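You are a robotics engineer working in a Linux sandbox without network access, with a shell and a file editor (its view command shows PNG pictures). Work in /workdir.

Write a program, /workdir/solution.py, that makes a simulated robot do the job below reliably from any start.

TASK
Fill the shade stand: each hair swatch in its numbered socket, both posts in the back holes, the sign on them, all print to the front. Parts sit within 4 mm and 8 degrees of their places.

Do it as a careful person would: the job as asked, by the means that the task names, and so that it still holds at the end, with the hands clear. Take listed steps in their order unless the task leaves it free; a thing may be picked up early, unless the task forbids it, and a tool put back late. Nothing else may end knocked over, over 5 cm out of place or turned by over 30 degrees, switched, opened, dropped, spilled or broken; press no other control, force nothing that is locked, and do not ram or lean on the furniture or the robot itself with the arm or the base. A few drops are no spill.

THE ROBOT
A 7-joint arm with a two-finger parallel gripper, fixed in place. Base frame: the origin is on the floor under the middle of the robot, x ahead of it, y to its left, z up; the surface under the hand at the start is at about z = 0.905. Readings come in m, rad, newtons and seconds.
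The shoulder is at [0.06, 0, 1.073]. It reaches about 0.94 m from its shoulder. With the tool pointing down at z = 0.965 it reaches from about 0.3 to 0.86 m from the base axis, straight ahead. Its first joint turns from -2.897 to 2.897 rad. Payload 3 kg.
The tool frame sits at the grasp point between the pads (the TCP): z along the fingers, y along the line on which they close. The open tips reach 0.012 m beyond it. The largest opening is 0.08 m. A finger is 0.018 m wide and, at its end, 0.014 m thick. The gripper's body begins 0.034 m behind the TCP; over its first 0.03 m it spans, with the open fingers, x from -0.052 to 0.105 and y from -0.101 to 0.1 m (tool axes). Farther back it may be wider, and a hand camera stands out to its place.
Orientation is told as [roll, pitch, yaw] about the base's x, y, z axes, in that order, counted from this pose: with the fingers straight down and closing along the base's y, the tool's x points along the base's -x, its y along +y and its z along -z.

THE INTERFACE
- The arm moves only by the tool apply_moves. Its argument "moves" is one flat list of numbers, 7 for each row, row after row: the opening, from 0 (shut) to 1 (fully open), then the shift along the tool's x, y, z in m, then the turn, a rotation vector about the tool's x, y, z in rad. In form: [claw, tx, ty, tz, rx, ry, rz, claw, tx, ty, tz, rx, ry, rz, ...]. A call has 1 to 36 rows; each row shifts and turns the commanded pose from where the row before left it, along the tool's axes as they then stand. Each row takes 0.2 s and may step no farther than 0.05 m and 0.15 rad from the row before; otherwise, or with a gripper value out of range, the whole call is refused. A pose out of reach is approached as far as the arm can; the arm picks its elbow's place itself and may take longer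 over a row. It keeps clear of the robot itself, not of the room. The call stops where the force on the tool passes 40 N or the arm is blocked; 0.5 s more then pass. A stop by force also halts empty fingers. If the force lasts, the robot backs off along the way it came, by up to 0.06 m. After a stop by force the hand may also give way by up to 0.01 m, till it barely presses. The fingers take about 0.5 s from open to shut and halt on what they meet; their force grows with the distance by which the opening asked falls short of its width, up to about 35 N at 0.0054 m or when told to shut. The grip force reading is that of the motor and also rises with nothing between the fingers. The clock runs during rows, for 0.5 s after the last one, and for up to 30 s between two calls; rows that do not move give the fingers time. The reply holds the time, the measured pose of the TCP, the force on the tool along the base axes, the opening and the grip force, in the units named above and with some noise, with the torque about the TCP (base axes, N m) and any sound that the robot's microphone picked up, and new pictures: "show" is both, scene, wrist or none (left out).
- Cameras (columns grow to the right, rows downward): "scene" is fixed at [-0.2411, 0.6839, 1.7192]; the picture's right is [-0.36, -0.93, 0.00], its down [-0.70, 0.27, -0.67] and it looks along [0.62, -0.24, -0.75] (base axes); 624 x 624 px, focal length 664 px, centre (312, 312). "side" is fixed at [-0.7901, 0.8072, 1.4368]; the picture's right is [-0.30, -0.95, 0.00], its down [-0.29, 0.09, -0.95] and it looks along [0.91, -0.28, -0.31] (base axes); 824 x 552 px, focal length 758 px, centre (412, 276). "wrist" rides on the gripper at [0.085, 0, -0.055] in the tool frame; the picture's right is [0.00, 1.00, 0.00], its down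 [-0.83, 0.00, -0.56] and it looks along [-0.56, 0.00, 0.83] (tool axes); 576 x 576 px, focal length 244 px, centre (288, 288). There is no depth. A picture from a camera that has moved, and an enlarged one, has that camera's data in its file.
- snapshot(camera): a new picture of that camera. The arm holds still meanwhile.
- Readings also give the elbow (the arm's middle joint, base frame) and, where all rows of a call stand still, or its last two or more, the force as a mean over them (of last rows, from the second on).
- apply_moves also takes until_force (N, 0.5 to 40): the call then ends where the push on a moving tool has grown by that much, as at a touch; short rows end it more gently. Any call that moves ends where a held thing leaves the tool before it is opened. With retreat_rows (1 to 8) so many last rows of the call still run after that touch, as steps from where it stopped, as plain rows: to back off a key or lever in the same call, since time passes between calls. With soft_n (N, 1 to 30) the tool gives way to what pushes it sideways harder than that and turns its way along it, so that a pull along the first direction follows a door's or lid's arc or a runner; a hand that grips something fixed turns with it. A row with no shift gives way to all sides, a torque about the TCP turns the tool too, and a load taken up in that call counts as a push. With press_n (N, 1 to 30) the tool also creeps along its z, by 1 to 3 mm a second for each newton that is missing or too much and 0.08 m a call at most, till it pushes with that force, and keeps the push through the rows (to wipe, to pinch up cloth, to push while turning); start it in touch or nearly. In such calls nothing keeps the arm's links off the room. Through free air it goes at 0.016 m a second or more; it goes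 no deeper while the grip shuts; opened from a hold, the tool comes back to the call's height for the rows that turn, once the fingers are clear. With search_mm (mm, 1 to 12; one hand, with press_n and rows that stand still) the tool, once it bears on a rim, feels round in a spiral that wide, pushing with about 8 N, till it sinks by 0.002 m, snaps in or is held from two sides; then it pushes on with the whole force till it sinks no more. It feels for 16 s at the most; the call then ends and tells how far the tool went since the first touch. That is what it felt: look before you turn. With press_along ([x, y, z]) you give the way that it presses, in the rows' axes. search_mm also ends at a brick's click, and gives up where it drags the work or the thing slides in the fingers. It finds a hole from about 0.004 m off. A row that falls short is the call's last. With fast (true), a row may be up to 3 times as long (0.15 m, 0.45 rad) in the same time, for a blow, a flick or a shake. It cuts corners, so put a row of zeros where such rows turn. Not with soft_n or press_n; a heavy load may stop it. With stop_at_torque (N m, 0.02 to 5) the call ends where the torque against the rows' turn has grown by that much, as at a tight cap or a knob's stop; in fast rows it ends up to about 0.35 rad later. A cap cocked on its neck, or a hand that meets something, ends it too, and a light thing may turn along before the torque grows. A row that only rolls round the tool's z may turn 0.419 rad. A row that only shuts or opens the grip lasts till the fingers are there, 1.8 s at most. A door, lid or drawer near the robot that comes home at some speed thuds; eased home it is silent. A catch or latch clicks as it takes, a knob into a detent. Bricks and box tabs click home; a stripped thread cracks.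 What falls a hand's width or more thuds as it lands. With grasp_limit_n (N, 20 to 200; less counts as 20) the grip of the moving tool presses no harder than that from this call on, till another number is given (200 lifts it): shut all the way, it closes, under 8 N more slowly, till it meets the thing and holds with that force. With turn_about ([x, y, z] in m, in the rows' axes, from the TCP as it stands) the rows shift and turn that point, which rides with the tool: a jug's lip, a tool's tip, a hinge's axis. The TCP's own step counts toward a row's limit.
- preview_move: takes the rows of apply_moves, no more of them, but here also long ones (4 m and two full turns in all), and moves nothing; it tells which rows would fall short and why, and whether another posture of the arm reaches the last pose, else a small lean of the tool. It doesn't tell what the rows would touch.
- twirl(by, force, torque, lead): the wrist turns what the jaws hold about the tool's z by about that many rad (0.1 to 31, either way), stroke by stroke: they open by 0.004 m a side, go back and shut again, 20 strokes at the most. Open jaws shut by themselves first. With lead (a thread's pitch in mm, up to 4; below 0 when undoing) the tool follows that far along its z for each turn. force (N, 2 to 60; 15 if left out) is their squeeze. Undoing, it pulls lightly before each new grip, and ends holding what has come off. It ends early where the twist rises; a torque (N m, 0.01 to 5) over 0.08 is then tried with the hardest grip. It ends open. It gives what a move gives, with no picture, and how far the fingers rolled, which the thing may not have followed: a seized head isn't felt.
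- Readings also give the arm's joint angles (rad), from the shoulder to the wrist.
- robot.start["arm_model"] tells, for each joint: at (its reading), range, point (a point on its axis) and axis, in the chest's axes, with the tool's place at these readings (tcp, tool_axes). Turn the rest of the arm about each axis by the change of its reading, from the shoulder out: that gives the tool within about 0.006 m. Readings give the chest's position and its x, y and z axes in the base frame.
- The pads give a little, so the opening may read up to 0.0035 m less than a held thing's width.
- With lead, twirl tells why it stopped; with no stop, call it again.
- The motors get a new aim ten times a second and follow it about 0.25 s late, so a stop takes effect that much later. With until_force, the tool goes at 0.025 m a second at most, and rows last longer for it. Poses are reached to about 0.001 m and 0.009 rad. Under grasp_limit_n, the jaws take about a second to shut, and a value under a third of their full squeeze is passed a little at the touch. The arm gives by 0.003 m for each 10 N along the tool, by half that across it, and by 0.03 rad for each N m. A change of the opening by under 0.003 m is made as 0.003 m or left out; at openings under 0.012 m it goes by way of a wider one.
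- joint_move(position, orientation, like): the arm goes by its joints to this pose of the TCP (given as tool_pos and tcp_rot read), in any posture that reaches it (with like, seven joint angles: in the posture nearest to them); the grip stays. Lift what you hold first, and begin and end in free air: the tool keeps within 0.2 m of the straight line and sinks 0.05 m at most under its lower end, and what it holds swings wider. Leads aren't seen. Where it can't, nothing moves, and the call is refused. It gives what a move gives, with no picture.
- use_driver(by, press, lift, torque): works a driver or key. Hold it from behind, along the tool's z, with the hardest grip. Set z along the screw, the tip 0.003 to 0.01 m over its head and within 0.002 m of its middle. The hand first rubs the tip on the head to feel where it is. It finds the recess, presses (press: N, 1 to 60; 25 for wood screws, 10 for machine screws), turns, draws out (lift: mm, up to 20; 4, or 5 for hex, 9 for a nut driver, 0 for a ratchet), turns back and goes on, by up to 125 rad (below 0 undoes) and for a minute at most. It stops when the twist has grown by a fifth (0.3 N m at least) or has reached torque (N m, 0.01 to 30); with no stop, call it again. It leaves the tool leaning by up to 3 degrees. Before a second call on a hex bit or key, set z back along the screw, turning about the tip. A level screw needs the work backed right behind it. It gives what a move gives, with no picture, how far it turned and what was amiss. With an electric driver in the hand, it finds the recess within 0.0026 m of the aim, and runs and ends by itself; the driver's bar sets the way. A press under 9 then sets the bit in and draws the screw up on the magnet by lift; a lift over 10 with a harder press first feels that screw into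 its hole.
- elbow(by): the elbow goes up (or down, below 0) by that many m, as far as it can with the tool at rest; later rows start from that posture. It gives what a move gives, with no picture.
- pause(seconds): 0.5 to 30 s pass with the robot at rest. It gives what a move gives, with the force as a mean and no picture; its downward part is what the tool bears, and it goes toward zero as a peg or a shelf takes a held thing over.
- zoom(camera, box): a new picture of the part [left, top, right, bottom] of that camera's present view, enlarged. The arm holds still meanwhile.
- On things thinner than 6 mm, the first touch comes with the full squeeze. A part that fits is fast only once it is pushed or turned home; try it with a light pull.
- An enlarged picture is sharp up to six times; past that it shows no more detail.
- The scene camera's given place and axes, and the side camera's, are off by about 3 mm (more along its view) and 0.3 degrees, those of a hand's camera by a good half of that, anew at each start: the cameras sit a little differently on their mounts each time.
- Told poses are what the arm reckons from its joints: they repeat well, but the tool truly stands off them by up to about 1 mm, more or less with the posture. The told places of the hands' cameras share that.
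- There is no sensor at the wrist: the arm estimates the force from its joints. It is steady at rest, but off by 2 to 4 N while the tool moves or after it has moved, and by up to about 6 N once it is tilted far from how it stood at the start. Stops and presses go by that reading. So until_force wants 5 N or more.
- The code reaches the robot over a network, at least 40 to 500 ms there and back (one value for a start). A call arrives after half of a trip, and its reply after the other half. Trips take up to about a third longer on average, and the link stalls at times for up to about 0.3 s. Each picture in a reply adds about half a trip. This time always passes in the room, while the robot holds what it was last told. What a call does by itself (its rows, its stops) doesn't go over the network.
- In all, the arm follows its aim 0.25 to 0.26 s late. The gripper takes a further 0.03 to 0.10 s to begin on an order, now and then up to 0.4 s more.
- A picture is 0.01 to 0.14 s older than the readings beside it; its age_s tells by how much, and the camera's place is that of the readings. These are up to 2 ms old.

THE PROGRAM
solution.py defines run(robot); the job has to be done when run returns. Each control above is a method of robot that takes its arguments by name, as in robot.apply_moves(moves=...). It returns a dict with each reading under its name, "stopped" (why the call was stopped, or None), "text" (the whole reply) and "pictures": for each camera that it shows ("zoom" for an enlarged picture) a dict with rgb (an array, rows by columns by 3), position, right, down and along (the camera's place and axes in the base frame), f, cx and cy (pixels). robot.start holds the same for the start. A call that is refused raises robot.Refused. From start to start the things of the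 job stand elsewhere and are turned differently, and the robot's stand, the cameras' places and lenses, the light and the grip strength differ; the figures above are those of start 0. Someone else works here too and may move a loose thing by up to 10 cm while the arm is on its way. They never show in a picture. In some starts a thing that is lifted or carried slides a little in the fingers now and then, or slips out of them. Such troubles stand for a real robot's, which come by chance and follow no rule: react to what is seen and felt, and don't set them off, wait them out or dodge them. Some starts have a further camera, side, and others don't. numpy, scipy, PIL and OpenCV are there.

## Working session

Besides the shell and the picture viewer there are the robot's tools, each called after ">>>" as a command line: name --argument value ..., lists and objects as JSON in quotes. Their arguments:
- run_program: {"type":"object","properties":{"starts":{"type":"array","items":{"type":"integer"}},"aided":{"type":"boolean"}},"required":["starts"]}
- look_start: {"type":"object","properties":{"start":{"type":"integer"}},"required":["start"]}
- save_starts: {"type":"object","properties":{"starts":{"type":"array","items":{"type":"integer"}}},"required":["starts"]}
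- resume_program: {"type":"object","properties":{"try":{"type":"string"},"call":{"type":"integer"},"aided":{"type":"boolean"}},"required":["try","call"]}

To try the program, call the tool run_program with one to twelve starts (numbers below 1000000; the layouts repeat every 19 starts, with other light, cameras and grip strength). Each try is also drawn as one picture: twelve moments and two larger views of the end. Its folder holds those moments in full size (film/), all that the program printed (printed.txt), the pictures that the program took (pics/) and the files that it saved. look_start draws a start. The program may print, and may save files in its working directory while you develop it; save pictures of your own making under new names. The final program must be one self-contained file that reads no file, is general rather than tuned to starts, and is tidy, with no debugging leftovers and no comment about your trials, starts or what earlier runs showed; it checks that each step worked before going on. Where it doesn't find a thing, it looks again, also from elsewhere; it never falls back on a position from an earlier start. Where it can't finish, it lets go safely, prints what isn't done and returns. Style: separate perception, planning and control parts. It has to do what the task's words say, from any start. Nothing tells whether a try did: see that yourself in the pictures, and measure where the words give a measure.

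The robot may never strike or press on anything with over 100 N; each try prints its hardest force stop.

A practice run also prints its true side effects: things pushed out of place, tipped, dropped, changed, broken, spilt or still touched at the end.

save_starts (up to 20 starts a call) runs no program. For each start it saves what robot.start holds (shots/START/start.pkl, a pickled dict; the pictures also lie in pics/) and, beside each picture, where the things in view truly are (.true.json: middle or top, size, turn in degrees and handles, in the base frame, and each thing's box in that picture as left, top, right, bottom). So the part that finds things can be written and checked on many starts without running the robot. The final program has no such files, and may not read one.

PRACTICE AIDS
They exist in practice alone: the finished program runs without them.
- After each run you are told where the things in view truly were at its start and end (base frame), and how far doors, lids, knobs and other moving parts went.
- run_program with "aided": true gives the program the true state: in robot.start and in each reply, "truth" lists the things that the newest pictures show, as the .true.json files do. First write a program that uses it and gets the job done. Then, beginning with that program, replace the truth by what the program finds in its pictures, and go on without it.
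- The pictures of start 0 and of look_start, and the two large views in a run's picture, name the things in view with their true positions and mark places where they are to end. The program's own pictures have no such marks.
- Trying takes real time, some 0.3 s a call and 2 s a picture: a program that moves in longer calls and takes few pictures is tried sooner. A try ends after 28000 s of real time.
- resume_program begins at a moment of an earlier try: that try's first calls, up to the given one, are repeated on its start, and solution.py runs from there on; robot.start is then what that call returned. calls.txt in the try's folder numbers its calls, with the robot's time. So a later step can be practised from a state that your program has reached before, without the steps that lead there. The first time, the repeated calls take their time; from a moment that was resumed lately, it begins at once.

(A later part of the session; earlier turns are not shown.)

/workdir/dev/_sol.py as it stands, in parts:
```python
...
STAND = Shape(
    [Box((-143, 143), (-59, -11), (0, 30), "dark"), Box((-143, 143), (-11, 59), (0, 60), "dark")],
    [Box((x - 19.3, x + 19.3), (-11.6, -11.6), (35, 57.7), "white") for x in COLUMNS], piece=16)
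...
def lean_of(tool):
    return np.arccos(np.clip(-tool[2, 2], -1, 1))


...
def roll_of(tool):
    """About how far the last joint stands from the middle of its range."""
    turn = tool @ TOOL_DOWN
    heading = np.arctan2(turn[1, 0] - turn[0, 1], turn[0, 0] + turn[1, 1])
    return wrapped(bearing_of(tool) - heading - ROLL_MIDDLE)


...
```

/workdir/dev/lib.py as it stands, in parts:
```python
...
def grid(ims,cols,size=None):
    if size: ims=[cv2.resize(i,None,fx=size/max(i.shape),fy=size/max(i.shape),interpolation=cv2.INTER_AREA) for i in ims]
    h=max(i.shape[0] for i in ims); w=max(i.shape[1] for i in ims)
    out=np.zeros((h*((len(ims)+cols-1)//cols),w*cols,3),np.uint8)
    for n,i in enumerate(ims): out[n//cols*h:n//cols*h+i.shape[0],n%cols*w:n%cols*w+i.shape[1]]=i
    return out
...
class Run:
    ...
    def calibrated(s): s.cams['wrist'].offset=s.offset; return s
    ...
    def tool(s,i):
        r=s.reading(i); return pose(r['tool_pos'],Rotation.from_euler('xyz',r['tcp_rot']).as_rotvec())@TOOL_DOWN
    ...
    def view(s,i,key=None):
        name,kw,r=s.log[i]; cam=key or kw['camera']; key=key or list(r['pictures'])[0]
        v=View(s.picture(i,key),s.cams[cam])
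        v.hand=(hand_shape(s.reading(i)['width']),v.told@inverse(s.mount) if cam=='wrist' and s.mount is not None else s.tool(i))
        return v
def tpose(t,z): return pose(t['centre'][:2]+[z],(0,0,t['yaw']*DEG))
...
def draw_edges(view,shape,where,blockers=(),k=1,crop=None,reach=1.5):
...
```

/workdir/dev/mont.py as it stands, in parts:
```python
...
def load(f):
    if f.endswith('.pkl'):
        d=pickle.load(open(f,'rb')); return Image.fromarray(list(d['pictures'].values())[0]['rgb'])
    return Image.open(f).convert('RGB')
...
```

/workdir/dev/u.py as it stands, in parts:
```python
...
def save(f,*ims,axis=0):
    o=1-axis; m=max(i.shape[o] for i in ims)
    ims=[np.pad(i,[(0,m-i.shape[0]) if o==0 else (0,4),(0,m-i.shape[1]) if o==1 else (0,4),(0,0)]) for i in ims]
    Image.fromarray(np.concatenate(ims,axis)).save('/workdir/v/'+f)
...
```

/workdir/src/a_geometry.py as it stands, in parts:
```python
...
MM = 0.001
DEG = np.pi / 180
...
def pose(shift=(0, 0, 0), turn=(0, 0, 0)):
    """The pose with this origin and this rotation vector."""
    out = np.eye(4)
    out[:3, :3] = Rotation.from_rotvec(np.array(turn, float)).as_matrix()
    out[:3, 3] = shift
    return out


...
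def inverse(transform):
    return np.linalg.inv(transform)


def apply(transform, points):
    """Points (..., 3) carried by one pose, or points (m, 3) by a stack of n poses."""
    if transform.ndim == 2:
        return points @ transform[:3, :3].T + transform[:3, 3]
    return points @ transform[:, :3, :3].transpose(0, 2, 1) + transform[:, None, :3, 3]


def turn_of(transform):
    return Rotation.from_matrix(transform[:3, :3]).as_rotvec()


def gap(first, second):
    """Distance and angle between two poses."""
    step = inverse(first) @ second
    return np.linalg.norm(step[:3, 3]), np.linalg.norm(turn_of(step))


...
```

>>> run_program --starts '[0,2,3,4,5,9,10,11,12,13]' --aided true

```text
start 0: the program ran to its end; ended at 565 s after 356 calls; force stops 0; side effects: swatch gold on the floor; picture: runs/010_start0/film.png
truly, at the start (base frame, m): black hair swatch middle [0.605, 0.218, 0.952], turned -45.0 degrees; brown hair swatch middle [0.186, 0.662, 0.952], turned -31.0 degrees; red hair swatch middle [0.637, 0.313, 0.952], turned -45.0 degrees; orange hair swatch middle [0.194, 0.762, 0.952], turned -31.0 degrees; gold hair swatch middle [0.11, 0.707, 0.952], turned -31.0 degrees; cream hair swatch middle [0.574, 0.249, 0.952], turned -45.0 degrees; grey hair swatch middle [0.232, 0.74, 0.952], turned -31.0 degrees; pink hair swatch middle [0.636, 0.187, 0.952], turned -45.0 degrees; purple hair swatch middle [0.224, 0.64, 0.952], turned -31.0 degrees; blue hair swatch middle [0.543, 0.28, 0.952], turned -45.0 degrees; teal hair swatch middle [0.668, 0.282, 0.952], turned -45.0 degrees; green hair swatch middle [0.148, 0.685, 0.952], turned -31.0 degrees; gold sign post middle [0.156, 0.785, 0.972], turned -31.0 degrees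; gold sign post middle [0.7, 0.251, 0.972], turned -45.0 degrees; black shade sign middle [0.319, 0.477, 0.93], turned -40.0 degrees; wooden swatch holder middle [0.621, 0.266, 0.916], turned -45.0 degrees
truly, at the end (base frame, m): black hair swatch middle [0.339, 0.572, 0.96], turned -45.0 degrees; brown hair swatch middle [0.371, 0.539, 0.96], turned -45.0 degrees; red hair swatch middle [0.404, 0.507, 0.96], turned -45.0 degrees; orange hair swatch middle [0.437, 0.475, 0.96], turned -45.0 degrees; gold hair swatch middle [-0.934, 0.978, 0.008], turned 174.0 degrees; cream hair swatch middle [0.501, 0.409, 0.96], turned -45.0 degrees; grey hair swatch middle [0.371, 0.605, 0.99], turned -45.0 degrees; pink hair swatch middle [0.405, 0.573, 0.99], turned -45.0 degrees; purple hair swatch middle [0.437, 0.541, 0.99], turned -45.0 degrees; blue hair swatch middle [0.469, 0.508, 0.99], turned -45.0 degrees; teal hair swatch middle [0.502, 0.475, 0.99], turned -45.0 degrees; green hair swatch middle [0.534, 0.443, 0.99], turned -45.0 degrees; gold sign post middle [0.407, 0.619, 1.003], turned -45.0 degrees; gold sign post middle [0.549, 0.478, 1.003], turned -45.0 degrees; black shade sign middle [0.479, 0.548, 1.071], turned -45.0 degrees; black shade stand middle [0.445, 0.515, 0.935], turned -45.0 degrees
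swatch 5: the hand was stopped while carrying it
not placed: ['swatch 5']
cpu 27.1 calls 358

start 2: the program ran to its end; ended at 527 s after 377 calls; force stops 0; side effects: none; picture: runs/010_start2/film.png
truly, at the start (base frame, m): black hair swatch middle [0.562, 0.089, 0.952], turned -46.0 degrees; brown hair swatch middle [0.158, 0.522, 0.952], turned -27.0 degrees; red hair swatch middle [0.596, 0.184, 0.952], turned -46.0 degrees; orange hair swatch middle [0.159, 0.622, 0.952], turned -27.0 degrees; gold hair swatch middle [0.079, 0.561, 0.952], turned -27.0 degrees; cream hair swatch middle [0.531, 0.121, 0.952], turned -46.0 degrees; grey hair swatch middle [0.198, 0.602, 0.952], turned -27.0 degrees; pink hair swatch middle [0.592, 0.058, 0.952], turned -46.0 degrees; purple hair swatch middle [0.197, 0.502, 0.952], turned -27.0 degrees; blue hair swatch middle [0.501, 0.153, 0.952], turned -46.0 degrees; teal hair swatch middle [0.626, 0.152, 0.952], turned -46.0 degrees; green hair swatch middle [0.119, 0.542, 0.952], turned -27.0 degrees; gold sign post middle [0.12, 0.642, 0.972], turned -27.0 degrees; gold sign post middle [0.657, 0.12, 0.972], turned -46.0 degrees; black shade sign middle [0.312, 0.325, 0.93], turned -52.0 degrees; wooden swatch holder middle [0.159, 0.572, 0.916], turned -27.0 degrees
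truly, at the end (base frame, m): black hair swatch middle [0.303, 0.467, 0.96], turned -45.0 degrees; brown hair swatch middle [0.336, 0.434, 0.96], turned -45.0 degrees; red hair swatch middle [0.368, 0.402, 0.96], turned -45.0 degrees; orange hair swatch middle [0.401, 0.369, 0.96], turned -45.0 degrees; gold hair swatch middle [0.079, 0.562, 0.952], turned -27.0 degrees; cream hair swatch middle [0.466, 0.304, 0.96], turned -45.0 degrees; grey hair swatch middle [0.337, 0.5, 0.99], turned -45.0 degrees; pink hair swatch middle [0.369, 0.466, 0.99], turned -45.0 degrees; purple hair swatch middle [0.401, 0.435, 0.99], turned -45.0 degrees; blue hair swatch middle [0.434, 0.402, 0.99], turned -45.0 degrees; teal hair swatch middle [0.467, 0.37, 0.99], turned -45.0 degrees; green hair swatch middle [0.499, 0.337, 0.99], turned -45.0 degrees; gold sign post middle [0.372, 0.514, 1.003], turned -46.0 degrees; gold sign post middle [0.513, 0.372, 1.003], turned -45.0 degrees; black shade sign middle [0.443, 0.443, 1.071], turned -45.0 degrees; black shade stand middle [0.409, 0.41, 0.935], turned -45.0 degrees
truly, parts that move: first purple clip jaw turns from 0 (shut) to 28 (open) degrees: -0 at the start, -0 to -0 on the way, -0 at the end
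swatch 5: the fingers met something on their way down
left post: the hand was stopped while carrying it
not placed: ['swatch 5', 'left post']
cpu 27.6 calls 379

start 3: the program ran to its end; ended at 635 s after 396 calls; force stops 0; side effects: none; picture: runs/010_start3/film.png
truly, at the start (base frame, m): black hair swatch middle [0.554, 0.197, 0.952], turned -40.0 degrees; brown hair swatch middle [0.152, 0.583, 0.952], turned -38.0 degrees; red hair swatch middle [0.577, 0.294, 0.952], turned -40.0 degrees; orange hair swatch middle [0.172, 0.681, 0.952], turned -38.0 degrees; gold hair swatch middle [0.082, 0.637, 0.952], turned -38.0 degrees; cream hair swatch middle [0.52, 0.225, 0.952], turned -40.0 degrees; grey hair swatch middle [0.207, 0.654, 0.952], turned -38.0 degrees; pink hair swatch middle [0.587, 0.169, 0.952], turned -40.0 degrees; purple hair swatch middle [0.186, 0.556, 0.952], turned -38.0 degrees; blue hair swatch middle [0.486, 0.253, 0.952], turned -40.0 degrees; teal hair swatch middle [0.611, 0.266, 0.952], turned -40.0 degrees; green hair swatch middle [0.117, 0.61, 0.952], turned -38.0 degrees; gold sign post middle [0.138, 0.708, 0.972], turned -38.0 degrees; gold sign post middle [0.645, 0.238, 0.972], turned -40.0 degrees; black shade sign middle [0.34, 0.359, 0.93], turned -41.0 degrees; black shade stand middle [0.409, 0.48, 0.935], turned -45.0 degrees
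truly, at the end (base frame, m): black hair swatch middle [0.336, 0.505, 0.96], turned -45.0 degrees; brown hair swatch middle [0.303, 0.537, 0.96], turned -45.0 degrees; red hair swatch middle [0.368, 0.472, 0.96], turned -45.0 degrees; orange hair swatch middle [0.401, 0.44, 0.96], turned -45.0 degrees; gold hair swatch middle [0.082, 0.637, 0.952], turned -38.0 degrees; cream hair swatch middle [0.401, 0.506, 0.99], turned -45.0 degrees; grey hair swatch middle [0.336, 0.57, 0.99], turned -46.0 degrees; pink hair swatch middle [0.466, 0.374, 0.96], turned -45.0 degrees; purple hair swatch middle [0.186, 0.556, 0.952], turned -38.0 degrees; blue hair swatch middle [0.486, 0.253, 0.952], turned -40.0 degrees; teal hair swatch middle [0.467, 0.441, 0.99], turned -45.0 degrees; green hair swatch middle [0.499, 0.408, 0.99], turned -45.0 degrees; gold sign post middle [0.372, 0.584, 1.003], turned -45.0 degrees; gold sign post middle [0.513, 0.443, 1.003], turned -45.0 degrees; black shade sign middle [0.443, 0.513, 1.071], turned -45.0 degrees; black shade stand middle [0.409, 0.48, 0.935], turned -45.0 degrees
truly, parts that move: first purple clip jaw turns from 0 (shut) to 28 (open) degrees: -0 at the start, -0 to -0 on the way, -0 at the end
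swatch 5: no way to move it was found
swatch 8: it is not where it was
swatch 10: it is not where it was
not placed: ['swatch 5', 'swatch 8', 'swatch 10']
cpu 34.0 calls 398

start 4: the program ran to its end; ended at 544 s after 358 calls; force stops 0; side effects: none; picture: runs/010_start4/film.png
truly, at the start (base frame, m): black hair swatch middle [0.467, 0.211, 0.952], turned -46.0 degrees; brown hair swatch middle [0.042, 0.592, 0.952], turned -46.0 degrees; red hair swatch middle [0.502, 0.305, 0.952], turned -46.0 degrees; orange hair swatch middle [0.076, 0.687, 0.952], turned -46.0 degrees; gold hair swatch middle [-0.019, 0.656, 0.952], turned -46.0 degrees; cream hair swatch middle [0.437, 0.243, 0.952], turned -46.0 degrees; grey hair swatch middle [0.107, 0.655, 0.952], turned -46.0 degrees; pink hair swatch middle [0.497, 0.179, 0.952], turned -46.0 degrees; purple hair swatch middle [0.073, 0.561, 0.952], turned -46.0 degrees; blue hair swatch middle [0.406, 0.275, 0.952], turned -46.0 degrees; teal hair swatch middle [0.532, 0.273, 0.952], turned -46.0 degrees; green hair swatch middle [0.011, 0.624, 0.952], turned -46.0 degrees; gold sign post middle [0.045, 0.718, 0.972], turned -46.0 degrees; gold sign post middle [0.562, 0.241, 0.972], turned -46.0 degrees; black shade sign middle [0.237, 0.436, 0.93], turned -49.0 degrees; black shade stand middle [0.339, 0.48, 0.935], turned -45.0 degrees
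truly, at the end (base frame, m): black hair swatch middle [0.233, 0.537, 0.96], turned -45.0 degrees; brown hair swatch middle [0.265, 0.504, 0.96], turned -45.0 degrees; red hair swatch middle [0.298, 0.472, 0.96], turned -44.0 degrees; orange hair swatch middle [0.33, 0.44, 0.96], turned -45.0 degrees; gold hair swatch middle [0.362, 0.406, 0.96], turned -45.0 degrees; cream hair swatch middle [0.395, 0.375, 0.96], turned -45.0 degrees; grey hair swatch middle [0.265, 0.57, 0.99], turned -45.0 degrees; pink hair swatch middle [0.299, 0.538, 0.99], turned -46.0 degrees; purple hair swatch middle [0.331, 0.505, 0.99], turned -45.0 degrees; blue hair swatch middle [0.364, 0.473, 0.99], turned -45.0 degrees; teal hair swatch middle [0.396, 0.44, 0.99], turned -45.0 degrees; green hair swatch middle [0.428, 0.408, 0.99], turned -45.0 degrees; gold sign post middle [0.301, 0.584, 1.003], turned -45.0 degrees; gold sign post middle [0.443, 0.443, 1.003], turned -45.0 degrees; black shade sign middle [0.373, 0.513, 1.071], turned -45.0 degrees; black shade stand middle [0.339, 0.48, 0.935], turned -45.0 degrees
not placed: []
cpu 27.3 calls 360

start 5: the program ran to its end; ended at 587 s after 354 calls; force stops 0; side effects: none; picture: runs/010_start5/film.png
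truly, at the start (base frame, m): black hair swatch middle [0.684, 0.165, 0.952], turned -15.0 degrees; brown hair swatch middle [0.269, 0.539, 0.952], turned -46.0 degrees; red hair swatch middle [0.665, 0.264, 0.952], turned -15.0 degrees; orange hair swatch middle [0.303, 0.633, 0.952], turned -46.0 degrees; gold hair swatch middle [0.208, 0.602, 0.952], turned -46.0 degrees; cream hair swatch middle [0.641, 0.177, 0.952], turned -15.0 degrees; grey hair swatch middle [0.334, 0.602, 0.952], turned -46.0 degrees; pink hair swatch middle [0.726, 0.154, 0.952], turned -15.0 degrees; purple hair swatch middle [0.3, 0.507, 0.952], turned -46.0 degrees; blue hair swatch middle [0.599, 0.188, 0.952], turned -15.0 degrees; teal hair swatch middle [0.707, 0.252, 0.952], turned -15.0 degrees; green hair swatch middle [0.239, 0.57, 0.952], turned -46.0 degrees; gold sign post middle [0.272, 0.665, 0.972], turned -46.0 degrees; gold sign post middle [0.75, 0.241, 0.972], turned -15.0 degrees; black shade sign middle [0.449, 0.355, 0.93], turned -38.0 degrees; wooden swatch holder middle [0.286, 0.586, 0.916], turned -46.0 degrees
truly, at the end (base frame, m): black hair swatch middle [0.41, 0.501, 0.96], turned -45.0 degrees; brown hair swatch middle [0.442, 0.469, 0.96], turned -45.0 degrees; red hair swatch middle [0.474, 0.437, 0.96], turned -45.0 degrees; orange hair swatch middle [0.507, 0.404, 0.96], turned -45.0 degrees; gold hair swatch middle [0.54, 0.371, 0.96], turned -45.0 degrees; cream hair swatch middle [0.572, 0.339, 0.96], turned -45.0 degrees; grey hair swatch middle [0.443, 0.535, 0.99], turned -45.0 degrees; pink hair swatch middle [0.476, 0.502, 0.99], turned -45.0 degrees; purple hair swatch middle [0.507, 0.47, 0.99], turned -45.0 degrees; blue hair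 swatch middle [0.54, 0.437, 0.99], turned -45.0 degrees; teal hair swatch middle [0.573, 0.405, 0.99], turned -45.0 degrees; green hair swatch middle [0.248, 0.561, 0.955], turned -46.0 degrees; gold sign post middle [0.478, 0.549, 1.003], turned -45.0 degrees; gold sign post middle [0.619, 0.408, 1.003], turned -45.0 degrees; black shade sign middle [0.549, 0.478, 1.071], turned -45.0 degrees; black shade stand middle [0.515, 0.445, 0.935], turned -45.0 degrees
swatch 12: it is not where it was
not placed: ['swatch 12']
cpu 27.6 calls 356

start 9: the program ran to its end; ended at 436 s after 351 calls; force stops 0; side effects: none; picture: runs/010_start9/film.png
truly, at the start (base frame, m): black hair swatch middle [0.611, 0.222, 0.952], turned -51.0 degrees; brown hair swatch middle [0.226, 0.625, 0.952], turned -54.0 degrees; red hair swatch middle [0.654, 0.312, 0.952], turned -51.0 degrees; orange hair swatch middle [0.272, 0.714, 0.952], turned -54.0 degrees; gold hair swatch middle [0.173, 0.696, 0.952], turned -54.0 degrees; cream hair swatch middle [0.584, 0.256, 0.952], turned -51.0 degrees; grey hair swatch middle [0.298, 0.678, 0.952], turned -54.0 degrees; pink hair swatch middle [0.639, 0.187, 0.952], turned -51.0 degrees; purple hair swatch middle [0.252, 0.589, 0.952], turned -54.0 degrees; blue hair swatch middle [0.556, 0.29, 0.952], turned -51.0 degrees; teal hair swatch middle [0.681, 0.278, 0.952], turned -51.0 degrees; green hair swatch middle [0.2, 0.66, 0.952], turned -54.0 degrees; gold sign post middle [0.246, 0.749, 0.972], turned -54.0 degrees; gold sign post middle [0.709, 0.243, 0.972], turned -51.0 degrees; black shade sign middle [0.386, 0.384, 0.93], turned -50.0 degrees; wooden swatch holder middle [0.249, 0.669, 0.916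], turned -54.0 degrees
truly, at the end (base frame, m): black hair swatch middle [0.374, 0.536, 0.96], turned -45.0 degrees; brown hair swatch middle [0.407, 0.504, 0.96], turned -45.0 degrees; red hair swatch middle [0.439, 0.472, 0.96], turned -45.0 degrees; orange hair swatch middle [0.472, 0.439, 0.96], turned -45.0 degrees; gold hair swatch middle [0.504, 0.407, 0.96], turned -45.0 degrees; cream hair swatch middle [0.537, 0.375, 0.96], turned -45.0 degrees; grey hair swatch middle [0.407, 0.57, 0.99], turned -45.0 degrees; pink hair swatch middle [0.44, 0.537, 0.99], turned -45.0 degrees; purple hair swatch middle [0.472, 0.505, 0.99], turned -45.0 degrees; blue hair swatch middle [0.505, 0.473, 0.99], turned -45.0 degrees; teal hair swatch middle [0.538, 0.44, 0.99], turned -45.0 degrees; green hair swatch middle [0.57, 0.408, 0.99], turned -45.0 degrees; gold sign post middle [0.443, 0.584, 1.003], turned -45.0 degrees; gold sign post middle [0.584, 0.443, 1.003], turned -45.0 degrees; black shade sign middle [0.513, 0.514, 1.071], turned -45.0 degrees; black shade stand middle [0.48, 0.48, 0.935], turned -45.0 degrees
not placed: []
cpu 27.5 calls 353

start 10: the program ran to its end; ended at 492 s after 352 calls; force stops 0; side effects: none; picture: runs/010_start10/film.png
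truly, at the start (base frame, m): black hair swatch middle [0.489, 0.19, 0.952], turned -29.0 degrees; brown hair swatch middle [0.05, 0.648, 0.952], turned -69.0 degrees; red hair swatch middle [0.494, 0.29, 0.952], turned -29.0 degrees; orange hair swatch middle [0.118, 0.722, 0.952], turned -69.0 degrees; gold hair swatch middle [0.018, 0.73, 0.952], turned -69.0 degrees; cream hair swatch middle [0.451, 0.211, 0.952], turned -29.0 degrees; grey hair swatch middle [0.134, 0.681, 0.952], turned -69.0 degrees; pink hair swatch middle [0.528, 0.169, 0.952], turned -29.0 degrees; purple hair swatch middle [0.066, 0.607, 0.952], turned -69.0 degrees; blue hair swatch middle [0.412, 0.233, 0.952], turned -29.0 degrees; teal hair swatch middle [0.533, 0.269, 0.952], turned -29.0 degrees; green hair swatch middle [0.034, 0.689, 0.952], turned -69.0 degrees; gold sign post middle [0.102, 0.763, 0.972], turned -69.0 degrees; gold sign post middle [0.571, 0.248, 0.972], turned -29.0 degrees; black shade sign middle [0.261, 0.394, 0.93], turned -35.0 degrees; black shade stand middle [0.339, 0.48, 0.935], turned -45.0 degrees
truly, at the end (base frame, m): black hair swatch middle [0.233, 0.537, 0.96], turned -45.0 degrees; brown hair swatch middle [0.264, 0.504, 0.96], turned -45.0 degrees; red hair swatch middle [0.297, 0.472, 0.96], turned -45.0 degrees; orange hair swatch middle [0.33, 0.439, 0.96], turned -45.0 degrees; gold hair swatch middle [0.363, 0.407, 0.96], turned -45.0 degrees; cream hair swatch middle [0.395, 0.374, 0.96], turned -45.0 degrees; grey hair swatch middle [0.266, 0.57, 0.99], turned -45.0 degrees; pink hair swatch middle [0.298, 0.537, 0.99], turned -45.0 degrees; purple hair swatch middle [0.331, 0.506, 0.99], turned -45.0 degrees; blue hair swatch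 middle [0.363, 0.473, 0.99], turned -45.0 degrees; teal hair swatch middle [0.395, 0.44, 0.99], turned -45.0 degrees; green hair swatch middle [0.428, 0.408, 0.99], turned -45.0 degrees; gold sign post middle [0.301, 0.584, 1.003], turned -45.0 degrees; gold sign post middle [0.442, 0.443, 1.003], turned -45.0 degrees; black shade sign middle [0.372, 0.514, 1.071], turned -45.0 degrees; black shade stand middle [0.339, 0.48, 0.935], turned -45.0 degrees
not placed: []
cpu 26.5 calls 354

start 11: the program ran to its end; ended at 451 s after 361 calls; force stops 0; side effects: none; picture: runs/010_start11/film.png
truly, at the start (base frame, m): black hair swatch middle [0.55, 0.112, 0.952], turned -71.0 degrees; brown hair swatch middle [0.199, 0.55, 0.952], turned -37.0 degrees; red hair swatch middle [0.621, 0.183, 0.952], turned -71.0 degrees; orange hair swatch middle [0.218, 0.648, 0.952], turned -37.0 degrees; gold hair swatch middle [0.129, 0.602, 0.952], turned -37.0 degrees; cream hair swatch middle [0.536, 0.154, 0.952], turned -71.0 degrees; grey hair swatch middle [0.253, 0.622, 0.952], turned -37.0 degrees; pink hair swatch middle [0.565, 0.071, 0.952], turned -71.0 degrees; purple hair swatch middle [0.235, 0.523, 0.952], turned -37.0 degrees; blue hair swatch middle [0.522, 0.196, 0.952], turned -71.0 degrees; teal hair swatch middle [0.636, 0.142, 0.952], turned -71.0 degrees; green hair swatch middle [0.164, 0.576, 0.952], turned -37.0 degrees; gold sign post middle [0.183, 0.674, 0.972], turned -37.0 degrees; gold sign post middle [0.65, 0.1, 0.972], turned -71.0 degrees; black shade sign middle [0.316, 0.333, 0.93], turned -38.0 degrees; black shade stand middle [0.409, 0.409, 0.935], turned -45.0 degrees
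truly, at the end (base frame, m): black hair swatch middle [0.303, 0.466, 0.96], turned -45.0 degrees; brown hair swatch middle [0.335, 0.434, 0.96], turned -45.0 degrees; red hair swatch middle [0.368, 0.401, 0.96], turned -45.0 degrees; orange hair swatch middle [0.401, 0.369, 0.96], turned -45.0 degrees; gold hair swatch middle [0.096, 0.562, 0.921], turned -54.0 degrees; cream hair swatch middle [0.466, 0.304, 0.96], turned -45.0 degrees; grey hair swatch middle [0.336, 0.5, 0.99], turned -45.0 degrees; pink hair swatch middle [0.37, 0.467, 0.99], turned -45.0 degrees; purple hair swatch middle [0.402, 0.435, 0.99], turned -45.0 degrees; blue hair swatch middle [0.434, 0.402, 0.99], turned -45.0 degrees; teal hair swatch middle [0.467, 0.37, 0.99], turned -45.0 degrees; green hair swatch middle [0.499, 0.337, 0.99], turned -45.0 degrees; gold sign post middle [0.372, 0.514, 1.003], turned -45.0 degrees; gold sign post middle [0.513, 0.372, 1.003], turned -45.0 degrees; black shade sign middle [0.443, 0.443, 1.071], turned -45.0 degrees; black shade stand middle [0.409, 0.409, 0.935], turned -45.0 degrees
swatch 5: the hand was stopped while carrying it
not placed: ['swatch 5']
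cpu 27.2 calls 363

start 12: the program crashed; ended at 426 s after 379 calls; force stops 0; side effects: none; picture: runs/010_start12/film.png
truly, at the start (base frame, m): black hair swatch middle [0.529, 0.161, 0.952], turned -28.0 degrees; brown hair swatch middle [0.139, 0.591, 0.952], turned -34.0 degrees; red hair swatch middle [0.532, 0.261, 0.952], turned -28.0 degrees; orange hair swatch middle [0.153, 0.691, 0.952], turned -34.0 degrees; gold hair swatch middle [0.066, 0.64, 0.952], turned -34.0 degrees; cream hair swatch middle [0.49, 0.182, 0.952], turned -28.0 degrees; grey hair swatch middle [0.19, 0.666, 0.952], turned -34.0 degrees; pink hair swatch middle [0.568, 0.141, 0.952], turned -28.0 degrees; purple hair swatch middle [0.176, 0.567, 0.952], turned -34.0 degrees; blue hair swatch middle [0.451, 0.202, 0.952], turned -28.0 degrees; teal hair swatch middle [0.571, 0.241, 0.952], turned -28.0 degrees; green hair swatch middle [0.103, 0.616, 0.952], turned -34.0 degrees; gold sign post middle [0.116, 0.715, 0.972], turned -34.0 degrees; gold sign post middle [0.61, 0.221, 0.972], turned -28.0 degrees; black shade sign middle [0.315, 0.349, 0.93], turned -34.0 degrees; wooden swatch holder middle [0.146, 0.641, 0.916], turned -34.0 degrees
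truly, at the end (base frame, m): black hair swatch middle [0.268, 0.501, 0.96], turned -45.0 degrees; brown hair swatch middle [0.3, 0.469, 0.96], turned -45.0 degrees; red hair swatch middle [0.333, 0.437, 0.96], turned -45.0 degrees; orange hair swatch middle [0.365, 0.403, 0.96], turned -45.0 degrees; gold hair swatch middle [-0.007, 0.657, 0.913], turned 141.0 degrees; cream hair swatch middle [0.431, 0.339, 0.96], turned -45.0 degrees; grey hair swatch middle [0.301, 0.535, 0.99], turned -45.0 degrees; pink hair swatch middle [0.334, 0.502, 0.99], turned -45.0 degrees; purple hair swatch middle [0.366, 0.47, 0.99], turned -45.0 degrees; blue hair swatch middle [0.398, 0.437, 0.99], turned -45.0 degrees; teal hair swatch middle [0.431, 0.404, 0.99], turned -45.0 degrees; green hair swatch middle [0.464, 0.373, 0.99], turned -45.0 degrees; gold sign post middle [0.337, 0.549, 1.003], turned -45.0 degrees; gold sign post middle [0.478, 0.407, 1.003], turned -45.0 degrees; black shade sign middle [0.315, 0.349, 0.93], turned -34.0 degrees; black shade stand middle [0.374, 0.445, 0.935], turned -45.0 degrees
swatch 5: the hand was stopped while carrying it
sign: no way to move it was found
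cpu 27.6 calls 381
Traceback (most recent call last):
  File "solution.py", line 1261, in run
    _run(rec)
    ~~~~^^^^^
  File "solution.py", line 1226, in run
    Job(robot).run()
    ~~~~~~~~~~~~~~^^
  File "solution.py", line 1144, in run
    self.scout.view(self.scene.stand, (0, -200, 330), 90)
    ~~~~~~~~~~~~~~~^^^^^^^^^^^^^^^^^^^^^^^^^^^^^^^^^^^^^^
  File "solution.py", line 1000, in view
    raise Setback("no place to look from is in reach")
<run_path>.Setback: no place to look from is in reach

start 13: the program ran to its end; ended at 442 s after 350 calls; force stops 0; side effects: none; picture: runs/010_start13/film.png
truly, at the start (base frame, m): black hair swatch middle [0.589, 0.218, 0.952], turned -49.0 degrees; brown hair swatch middle [0.15, 0.588, 0.952], turned -51.0 degrees; red hair swatch middle [0.627, 0.31, 0.952], turned -49.0 degrees; orange hair swatch middle [0.193, 0.679, 0.952], turned -51.0 degrees; gold hair swatch middle [0.095, 0.656, 0.952], turned -51.0 degrees; cream hair swatch middle [0.56, 0.251, 0.952], turned -49.0 degrees; grey hair swatch middle [0.22, 0.644, 0.952], turned -51.0 degrees; pink hair swatch middle [0.618, 0.185, 0.952], turned -49.0 degrees; purple hair swatch middle [0.178, 0.554, 0.952], turned -51.0 degrees; blue hair swatch middle [0.531, 0.284, 0.952], turned -49.0 degrees; teal hair swatch middle [0.656, 0.277, 0.952], turned -49.0 degrees; green hair swatch middle [0.123, 0.622, 0.952], turned -51.0 degrees; gold sign post middle [0.165, 0.713, 0.972], turned -51.0 degrees; gold sign post middle [0.685, 0.244, 0.972], turned -49.0 degrees; black shade sign middle [0.327, 0.362, 0.93], turned -45.0 degrees; black shade stand middle [0.409, 0.48, 0.935], turned -45.0 degrees
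truly, at the end (base frame, m): black hair swatch middle [0.303, 0.537, 0.96], turned -45.0 degrees; brown hair swatch middle [0.335, 0.504, 0.96], turned -45.0 degrees; red hair swatch middle [0.368, 0.472, 0.96], turned -45.0 degrees; orange hair swatch middle [0.401, 0.439, 0.96], turned -45.0 degrees; gold hair swatch middle [0.095, 0.656, 0.952], turned -51.0 degrees; cream hair swatch middle [0.466, 0.375, 0.96], turned -45.0 degrees; grey hair swatch middle [0.337, 0.57, 0.99], turned -45.0 degrees; pink hair swatch middle [0.37, 0.538, 0.99], turned -45.0 degrees; purple hair swatch middle [0.401, 0.506, 0.99], turned -45.0 degrees; blue hair swatch middle [0.434, 0.473, 0.99], turned -45.0 degrees; teal hair swatch middle [0.467, 0.441, 0.99], turned -45.0 degrees; green hair swatch middle [0.131, 0.612, 0.955], turned -51.0 degrees; gold sign post middle [0.371, 0.584, 1.003], turned -45.0 degrees; gold sign post middle [0.514, 0.443, 1.003], turned -45.0 degrees; black shade sign middle [0.443, 0.513, 1.071], turned -45.0 degrees; black shade stand middle [0.409, 0.48, 0.935], turned -45.0 degrees
swatch 5: the fingers met something on their way down
swatch 12: it is not where it was
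not placed: ['swatch 5', 'swatch 12']
cpu 27.1 calls 352
```

```bash
cd /workdir/dev && cat > ev.py <<'E'
"""ev.py RUNGLOB: stops other than insertion pushes, with the steps before"""
from lib import *
for d in sorted(glob.glob('/workdir/runs/'+sys.argv[1])):
    R=Run(d); st=R.stand
    for i,(name,kw,r) in enumerate(R.log):
        if r.get('stopped') and not ('insert' in r['who'] and 'until_force' in kw):
            print(os.path.basename(d),i,r['stopped'][:150],{k:v for k,v in r.items() if k in('sound','heard','sounds')})
            for j in range(i-3,i+1):
                n,k,q=R.log[j]
                if n=='apply_moves': print('    ',j,'/'.join(q['who'][2:4]),len(k['moves'])//7,'t',round(q['time'],1),(apply(inverse(st),R.tool(j)[:3,3])/MM).round(0),f"lean {lean_of(R.tool(j))/DEG:.0f} w {q['width']*1000:.1f} gf {q['gripper_force']:.0f} F {np.linalg.norm(q['contact_force']):.0f}")
E
python ev.py '010*'
```

```text
010_start0 210 stopped in row 10: it sank and bears again, or is held from two sides; the commanded pose is now the measured one {}
     207 follow/send 2 t 326.0 [-63.  12. 138.] lean 44 w 10.2 gf 35 F 4
     208 follow/send 12 t 328.3 [-62.  12. 135.] lean 44 w 10.2 gf 36 F 3
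     209 press_down/send 10 t 331.2 [-62.  12. 135.] lean 44 w 10.2 gf 35 F 14
     210 press_down/send 10 t 335.2 [-64.  12. 119.] lean 45 w 10.2 gf 35 F 3
010_start11 107 stopped in row 10: it sank and bears again, or is held from two sides; the commanded pose is now the measured one {}
     104 follow/send 2 t 122.4 [-24. -35. 100.] lean 10 w 10.7 gf 38 F 1
     105 follow/send 11 t 124.4 [-24. -34.  97.] lean 10 w 10.7 gf 38 F 1
     106 press_down/send 10 t 127.0 [-23. -34.  97.] lean 10 w 10.7 gf 38 F 15
     107 press_down/send 10 t 130.2 [-23. -34.  83.] lean 9 w 10.7 gf 38 F 0
010_start12 210 stopped in row 10: it sank and bears again, or is held from two sides; the commanded pose is now the measured one {}
     207 follow/send 2 t 252.0 [-62.  12. 137.] lean 43 w 10.5 gf 39 F 6
     208 follow/send 11 t 253.8 [-61.  13. 135.] lean 43 w 10.5 gf 39 F 5
     209 press_down/send 10 t 256.3 [-61.  13. 135.] lean 44 w 10.5 gf 39 F 14
     210 press_down/send 10 t 262.4 [-64.  12. 119.] lean 45 w 10.5 gf 39 F 4
010_start13 135 stopped in row 7: the force on the tool changed by as much as was asked; the commanded pose now lies on the row's line, as far along as the tool got {}
     134 follow/send 12 t 172.9 [-346.  -99.  115.] lean 0 w 30.8 gf 0 F 1
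     135 follow/send 7 t 175.3 [-347.  -99.   85.] lean 0 w 30.8 gf 0 F 1
010_start2 134 stopped in row 7: the force on the tool changed by as much as was asked; the commanded pose now lies on the row's line, as far along as the tool got {}
     133 follow/send 12 t 173.7 [-340. -125.  114.] lean 0 w 30.8 gf 0 F 1
     134 follow/send 7 t 176.1 [-340. -126.   84.] lean 0 w 30.8 gf 0 F 2
010_start2 207 stopped in row 10: it sank and bears again, or is held from two sides; the commanded pose is now the measured one {}
     204 follow/send 2 t 262.7 [-65.  12. 135.] lean 44 w 10.6 gf 39 F 3
     205 follow/send 11 t 264.8 [-66.  12. 131.] lean 45 w 10.6 gf 39 F 2
     206 press_down/send 10 t 267.5 [-66.  12. 131.] lean 45 w 10.6 gf 39 F 12
     207 press_down/send 10 t 271.4 [-66.  11. 117.] lean 44 w 10.6 gf 39 F 3
010_start3 95 stopped in row 10: it sank and bears again, or is held from two sides; the commanded pose is now the measured one {}
     92 follow/send 2 t 126.3 [-115.  -38.  102.] lean 0 w 10.9 gf 40 F 1
     93 follow/send 11 t 128.7 [-116.  -37.  100.] lean 0 w 10.9 gf 40 F 2
     94 press_down/send 10 t 131.5 [-116.  -37.  100.] lean 0 w 10.9 gf 40 F 13
     95 press_down/send 10 t 135.0 [-116.  -38.   84.] lean 1 w 10.9 gf 40 F 1
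010_start3 117 stopped in row 10: it sank and bears again, or is held from two sides; the commanded pose is now the measured one {}
     114 follow/send 2 t 162.6 [-70. -36.  99.] lean 1 w 10.9 gf 40 F 1
     115 follow/send 11 t 164.9 [-70. -36.  99.] lean 1 w 10.9 gf 40 F 1
     116 press_down/send 10 t 167.7 [-70. -35.  98.] lean 0 w 10.9 gf 40 F 14
     117 press_down/send 10 t 173.1 [-69. -39.  82.] lean 1 w 10.9 gf 40 F 1
010_start3 139 stopped in row 10: it sank and bears again, or is held from two sides; the commanded pose is now the measured one {}
     136 follow/send 2 t 198.5 [-23. -35.  99.] lean 10 w 10.9 gf 40 F 1
     137 follow/send 11 t 200.6 [-24. -35.  99.] lean 10 w 10.9 gf 40 F 1
     138 press_down/send 10 t 203.4 [-24. -35.  99.] lean 10 w 10.9 gf 40 F 15
     139 press_down/send 10 t 209.8 [-23. -39.  83.] lean 10 w 11.2 gf 40 F 1
010_start3 161 stopped in row 10: it sank and bears again, or is held from two sides; the commanded pose is now the measured one {}
     158 follow/send 2 t 240.1 [ 22. -38. 102.] lean 20 w 11.2 gf 40 F 1
     159 follow/send 12 t 242.4 [ 22. -37.  99.] lean 20 w 11.2 gf 40 F 2
     160 press_down/send 10 t 245.2 [ 22. -37.  99.] lean 20 w 11.2 gf 40 F 15
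     161 press_down/send 10 t 249.0 [ 22. -39.  83.] lean 21 w 11.2 gf 40 F 2
010_start3 200 stopped in row 10: it sank and bears again, or is held from two sides; the commanded pose is now the measured one {}
     197 follow/send 2 t 301.1 [115. -37. 102.] lean 50 w 11.2 gf 40 F 2
     198 follow/send 11 t 303.1 [115. -38. 100.] lean 50 w 11.2 gf 40 F 3
     199 press_down/send 10 t 306.0 [115. -37. 100.] lean 50 w 11.2 gf 40 F 14
     200 press_down/send 10 t 312.4 [114. -40.  84.] lean 50 w 11.2 gf 40 F 3
010_start3 230 stopped in row 10: it sank and bears again, or is held from two sides; the commanded pose is now the measured one {}
     227 follow/send 2 t 364.9 [-116.   12.  129.] lean 2 w 10.9 gf 39 F 1
     228 follow/send 11 t 367.0 [-116.   12.  129.] lean 2 w 10.9 gf 40 F 1
     229 press_down/send 10 t 369.9 [-116.   12.  129.] lean 2 w 10.9 gf 40 F 14
     230 press_down/send 10 t 375.3 [-116.    9.  113.] lean 2 w 10.9 gf 40 F 1
010_start3 269 stopped in row 10: it sank and bears again, or is held from two sides; the commanded pose is now the measured one {}
     266 follow/send 2 t 423.0 [-23.  11. 130.] lean 0 w 10.9 gf 40 F 2
     267 follow/send 11 t 425.1 [-23.  12. 129.] lean 0 w 10.9 gf 40 F 2
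     268 press_down/send 10 t 427.9 [-24.  13. 129.] lean 0 w 10.9 gf 40 F 14
     269 press_down/send 10 t 434.3 [-23.   8. 113.] lean 1 w 10.9 gf 40 F 1
010_start3 308 stopped in row 10: it sank and bears again, or is held from two sides; the commanded pose is now the measured one {}
     305 follow/send 2 t 478.4 [ 68.  12. 130.] lean 1 w 10.9 gf 40 F 0
     306 follow/send 12 t 480.6 [ 68.  11. 129.] lean 0 w 10.9 gf 40 F 0
     307 press_down/send 10 t 483.4 [ 68.  12. 129.] lean 0 w 10.9 gf 40 F 14
     308 press_down/send 10 t 489.0 [ 68.   8. 113.] lean 1 w 10.9 gf 40 F 1
010_start3 330 stopped in row 10: it sank and bears again, or is held from two sides; the commanded pose is now the measured one {}
     327 follow/send 2 t 519.1 [115.  12. 131.] lean 0 w 10.9 gf 40 F 2
     328 follow/send 11 t 521.3 [115.  12. 129.] lean 0 w 10.9 gf 40 F 1
     329 press_down/send 10 t 524.1 [115.  13. 129.] lean 0 w 10.9 gf 40 F 15
     330 press_down/send 10 t 532.0 [115.   8. 113.] lean 1 w 10.9 gf 40 F 2
010_start4 108 stopped in row 10: it sank and bears again, or is held from two sides; the commanded pose is now the measured one {}
     105 follow/send 2 t 149.3 [-23. -35. 101.] lean 10 w 10.7 gf 43 F 1
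     106 follow/send 11 t 151.4 [-24. -34.  98.] lean 10 w 10.7 gf 43 F 2
     107 press_down/send 10 t 154.2 [-24. -34.  98.] lean 10 w 10.7 gf 43 F 14
     108 press_down/send 10 t 157.4 [-23. -35.  83.] lean 9 w 10.7 gf 43 F 0
010_start4 210 stopped in row 10: it sank and bears again, or is held from two sides; the commanded pose is now the measured one {}
     207 follow/send 2 t 310.7 [-65.  13. 135.] lean 44 w 10.7 gf 43 F 2
     208 follow/send 11 t 313.0 [-66.  13. 131.] lean 44 w 10.7 gf 43 F 2
     209 press_down/send 10 t 315.8 [-66.  13. 130.] lean 44 w 10.7 gf 43 F 16
     210 press_down/send 10 t 318.8 [-66.  12. 117.] lean 44 w 10.7 gf 43 F 2
010_start4 272 stopped in row 10: it sank and bears again, or is held from two sides; the commanded pose is now the measured one {}
     269 follow/send 2 t 400.8 [ 68.  11. 131.] lean 1 w 10.5 gf 43 F 1
     270 follow/send 11 t 402.9 [ 68.  13. 128.] lean 1 w 10.5 gf 43 F 3
     271 press_down/send 10 t 405.7 [ 68.  13. 128.] lean 1 w 10.5 gf 43 F 13
     272 press_down/send 10 t 409.1 [ 69.  12. 114.] lean 2 w 10.5 gf 43 F 2
```

```bash
cd /workdir/dev && cat > ev2.py <<'E'
"""moves that fell short"""
from lib import *
for d in sorted(glob.glob('/workdir/runs/'+sys.argv[1])):
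    R=Run(d); st=R.stand; prev=0
    for i,(name,kw,r) in enumerate(R.log):
        if name=='apply_moves':
            T=R.tool(i-1)
            for row in np.reshape(kw['moves'],(-1,7)): T=T@pose(row[1:4],row[4:])
            dd,aa=gap(T,R.tool(i))
            if (dd>5*MM or aa>0.05) and 'insert' not in r['who']:
                print(os.path.basename(d),i,'/'.join(r['who'][2:5]),len(kw['moves'])//7,f'gap {dd*1000:.0f} {aa/DEG:.1f}','from',(apply(inverse(st),R.tool(i-1)[:3,3])/MM).round(0),'to',(apply(inverse(st),T[:3,3])/MM).round(0),f"lean {lean_of(T)/DEG:.0f} roll {roll_of(R.tool(i-1))/DEG:.0f} {roll_of(T)/DEG:.0f} w {r['width']*1000:.1f}",np.round(r['joint_angles'] if 'joint_angles' in r else r['joint angles'],2),r['stopped'])
E
python ev2.py '010*'; python - <<'E'
import pickle
l=pickle.load(open('/workdir/runs/010_start0/log.pkl','rb'))
print([ (j['range']) for j in l[0][2]['arm_model']['joints']] if 'joints' in l[0][2]['arm_model'] else l[0][2]['arm_model'])
print(l[5][2].keys())
E
```

```text
010_start0 137 follow/send 11 gap 6 0.5 from [-373. -100.   83.] to [-372. -100.  184.] lean 0 roll 72 72 w 25.9 [ 1.33  0.53  0.23  1.31 -0.11  1.32  0.52] None
010_start10 229 send 4 gap 7 0.0 from [-23.  13. 113.] to [-23.  12. 148.] lean 1 roll -29 -29 w 36.4 [ 1.18  0.09 -0.11  2.02  0.02  1.02 -1.3 ] None
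010_start11 139 follow/send 11 gap 6 0.6 from [-336.  -62.   83.] to [-335.  -62.  184.] lean 0 roll 76 75 w 25.7 [ 1.34  0.17  0.12  1.83 -0.01  1.15  0.54] None
010_start11 174 send 4 gap 6 0.1 from [115. -34.  84.] to [115. -34. 119.] lean 0 roll -53 -53 w 35.6 [ 1.05 -0.06 -0.4   2.28 -0.03  0.92 -1.69] None
010_start11 216 send 4 gap 6 0.5 from [-65.  14. 117.] to [-65.  14. 152.] lean 44 roll -49 -49 w 35.6 [ 1.18  0.1  -0.43  2.09  0.89  1.18 -2.05] None
010_start11 237 send 4 gap 7 0.2 from [-24.  13. 114.] to [-24.  12. 149.] lean 0 roll -38 -38 w 35.6 [ 1.04  0.04 -0.14  2.1   0.01  1.   -1.45] None
010_start11 257 send 4 gap 5 0.1 from [ 24.  12. 114.] to [ 24.  12. 149.] lean 0 roll -43 -43 w 36.4 [ 0.9   0.03 -0.08  2.1   0.01  1.01 -1.54] None
010_start11 278 send 4 gap 6 0.0 from [ 68.  13. 114.] to [ 68.  12. 149.] lean 1 roll -48 -48 w 36.4 [ 0.76  0.02 -0.02  2.11  0.01  1.   -1.62] None
010_start12 137 follow/send 11 gap 5 0.2 from [-355.  -81.   83.] to [-356.  -80.  184.] lean 0 roll 79 78 w 25.8 [ 1.99  0.31 -0.49  1.67  0.15  1.21  0.48] None
010_start13 270 send 4 gap 6 0.0 from [ 69.  13. 113.] to [ 69.  13. 148.] lean 0 roll -43 -43 w 35.6 [ 1.52  0.23 -0.75  1.92  0.18  1.05 -1.66] None
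010_start2 231 send 4 gap 7 0.0 from [-24.  12. 114.] to [-24.  12. 149.] lean 0 roll -38 -38 w 35.6 [ 0.8   0.04  0.11  2.09 -0.    1.01 -1.45] None
010_start4 69 send 4 gap 7 0.0 from [-116.  -34.   83.] to [-116.  -34.  118.] lean 0 roll -18 -18 w 35.7 [ 1.52  0.11 -0.26  2.09  0.03  0.94 -1.12] None
{'at': [0.45745, -0.19129, 0.04346, 1.81026, 0.00803, 1.5228, 0.49951], 'range': [[-2.86234, 2.86234], [-1.72788, 1.72788], [-2.86234, 2.86234], [0.10472, 3.03687], [-2.86234, 2.86234], [-0.57596, 3.12414], [-3.64774, 2.07694]], 'point': [[0.06, 0.0, 0.0], [0.06, 0.0, 0.0], [0.0061, -0.0265, 0.3102], [0.0771, 0.0124, 0.3259], [0.417, 0.1987, 0.3897], [0.417, 0.1987, 0.3897], [0.4942, 0.2408, 0.2827]], 'axis': [[0.0, 0.0, 1.0], [-0.4417, 0.8972, 0.0], [-0.1705, -0.084, 0.9818], [-0.4795, 0.8775, -0.0082], [0.8767, 0.4786, -0.0484], [-0.4792, 0.8777, -0.0002], [-0.0003, -0.0004, -1.0]], 'slides': [False, False, False, False, False, False, False], 'tcp': [0.4941, 0.2408, 0.1827], 'tool_axes': [[-1.0, -0.0003, 0.0003], [-0.0003, 1.0, -0.0004], [-0.0003, -0.0004, -1.0]]}
dict_keys(['stopped', 'text', 'time', 'tool_pos', 'tcp_rot', 'contact_force', 'torque', 'width', 'gripper_force', 'joint angles', 'elbow', "joints allow a turn about the tool's z of", 'chest position', 'chest axes', 'truth', 'pictures', 'who', 'notes'])
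```

```bash
cd /workdir/dev && cat > gaps.py <<'E'
from lib import *
R=Run(sys.argv[1]); a,b=int(sys.argv[2]),int(sys.argv[3]); st=R.stand
for i in range(a,b+1):
    name,kw,r=R.log[i]
    if name=='apply_moves':
        T=R.tool(i-1)
        for row in np.reshape(kw['moves'],(-1,7)): T=T@pose(row[1:4],row[4:])
        print(i,'/'.join(r['who'][2:4]),len(kw['moves'])//7,'t',round(r['time'],2),'at',(apply(inverse(st),R.tool(i)[:3,3])/MM).round(1),'err',((R.tool(i)-T)[:3,3]/MM).round(1),'F',np.round(r['contact_force']),(r['stopped'] or '')[:20], r['text'][:0])
    else: print(i,name,(apply(inverse(st),R.tool(i)[:3,3])/MM).round(1) if 'tool_pos' in r else '')
E
python gaps.py 010_start10 223 233; python gaps.py 010_start0 133 141; python - <<'E'
import pickle
l=pickle.load(open('/workdir/runs/010_start0/log.pkl','rb'))
print(l[137][2]['text'])
E
```

```text
223 follow/send 3 t 312.1 at [-22.8  12.  133.3] err [-0.  -0.1 -0.2] F [ 2. -0.  3.]  
224 follow/send 2 t 313.2 at [-23.1  12.  130.8] err [-0.2  0.1  0.3] F [ 2. -1.  3.]  
225 follow/send 11 t 315.4 at [-22.6  12.4 126.8] err [ 0.4 -0.  17.3] F [ 1. -1.  3.] stopped in row 7: th 
226 press_down/send 10 t 318.0 at [-22.9  12.7 113.3] err [ -0.    0.5 -13.5] F [-0. -1. 14.]  
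227 zoom 
228 send 1 t 319.8 at [-22.9  12.6 113.1] err [-0.  -0.1 -0.2] F [1. 2. 2.]  
229 send 4 t 321.3 at [-22.6  12.6 141.6] err [ 0.3  0.  -6.5] F [ 2. -0. -1.]  
230 preview_move 
231 view/<genexpr> 10 t 324.1 at [ 185.4 -199.3  152.8] err [-1.2 -0.5 -0.5] F [ 1. -1.  1.]  
232 zoom 
233 preview_move 
133 follow/send 12 t 210.4 at [-372.3 -100.   115.6] err [ 0.2 -0.1  0.5] F [-2. -0. -1.]  
134 follow/send 8 t 212.8 at [-372.6  -99.6   83.9] err [0.2 0.5 3.8] F [-1.  3.  7.]  
135 follow/send 1 t 213.9 at [-372.9  -99.8   83.6] err [-0.2  0.5  3.5] F [ 1.  1. 12.]  
136 set_opening/send 1 t 215.2 at [-373.   -99.9   83.4] err [-0.1 -0.  -0.2] F [ 0.  2. 12.]  
137 follow/send 11 t 218.2 at [-370.2  -99.7  178.1] err [ 1.8 -1.3 -6. ] F [ 1.  0. -2.]  
138  1 t 219.6 at [-370.3  -99.8  178.3] err [-0.1  0.   0.2] F [ 1.  0. -2.]  
139  2 t 220.8 at [-369.9  -99.5  238.1] err [ 0.5 -0.1 -0.2] F [-0. -1. -2.]  
140 preview_move 
141 <genexpr>/go 8 t 223.5 at [-310.5  -59.4  246.5] err [0.2 0.4 0.2] F [-2.  1. -1.]  
time: 218.2
tool_pos: [0.113, 0.7063, 1.081]
tcp_rot: [0.005, 0.007, 1.03]
contact_force: [0.6, 0.5, -2.4]
torque: [0.09, 0.04, -0.09]
width: 0.0259
gripper_force: 35.0
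joint angles: [1.328, 0.531, 0.227, 1.306, -0.108, 1.321, 0.522]
elbow: [0.0969, 0.227, 1.305]
joints allow a turn about the tool's z of: [1.571, -4.363]
chest position: [0.0, 0.0001, 1.0728]
chest axes: [[1.0, 0.0, 0.0], [0.0, 1.0, -0.0001], [0.0, 0.0001, 1.0]]
```

```bash
cd /workdir/dev && cat > k22.py <<'E'
from lib import *
for d in sorted(glob.glob('/workdir/runs/010*')):
    R=Run(d); T=None
    for l in R.log:
        T=T or [t for t in l[2].get('truth',[]) if 'shade stand' in t['name']]
    tp=tpose(T[0],0.905); D=inverse(tp)@R.stand
    c=[n for l in R.log for n in l[2]['notes'] if n[0]=='calibrate'][0]
    f=[n for l in R.log for n in l[2]['notes'] if n[0]=='fit'][0]
    print(os.path.basename(d),'first',((inverse(tp)@f[2][1])[:3,3]/MM).round(1),'stand',(D[:3,3]/MM).round(1),(turn_of(D)/DEG).round(2)[2],'cam',(R.offset[:3,3]/MM).round(1),(turn_of(R.offset)/DEG).round(2),round(c[2][2],2))
R=Run('010_start3').calibrated()
save('a.png',grid([draw_edges(R.view(i),STAND,R.stand) for i in R.shots[1:7]],3))
E
python k22.py
```

```text
010_start0 first [-1.5  1.3 -2.1] stand [ 0.1  0.6 -2.1] 0.05 cam [-1.9 -0.9  0. ] [-0.05  0.01 -0.02] 0.8
010_start10 first [-1.2 -0.9 -1.4] stand [ 0.1 -0.5 -1.4] -0.02 cam [-1.6  0.9  0.9] [ 0.09  0.09 -0.05] 0.81
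010_start11 first [-3.4  0.4 -2.3] stand [-0.3  0.1 -2.4] -0.0 cam [-2.1 -1.6  0.4] [-0.19 -0.14 -0.11] 0.79
010_start12 first [ 3.7  0.4 -2.5] stand [ 1.1  0.  -2.3] -0.14 cam [ 1.7 -0.7 -0.4] [-0.07 -0.05  0.2 ] 0.71
010_start13 first [-1.9  1.6 -3.3] stand [ 0.2  0.2 -3.2] -0.02 cam [-0.4 -1.5 -0.1] [ 0.12 -0.34  0.04] 0.7
010_start2 first [-0.   1.  -2.4] stand [ 0.8  0.6 -2.3] -0.04 cam [ 0.  -0.7 -0.1] [-0.07 -0.04 -0.11] 0.83
010_start3 first [-2.   5.9 -6.4] stand [-2.2  4.9 -6.4] 0.0 cam [ 0.6 -0.7 -0. ] [-0.   -0.07  0.18] 0.58
010_start4 first [ 0.1  3.  -3.3] stand [-0.7 -0.2 -3.2] 0.02 cam [ 0.4 -1.7 -1.2] [0.17 0.04 0.02] 0.77
010_start5 first [ 0.6 -1.1 -2.4] stand [ 0.1 -0.1 -2.4] -0.06 cam [ 0.6 -0.6  0.8] [-0.17 -0.03 -0.  ] 0.8
010_start9 first [ 0.5 -0.2 -0.7] stand [-1.   0.7 -0.8] 0.17 cam [0.9 0.8 1.1] [ 0.11  0.03 -0.2 ] 0.78
```

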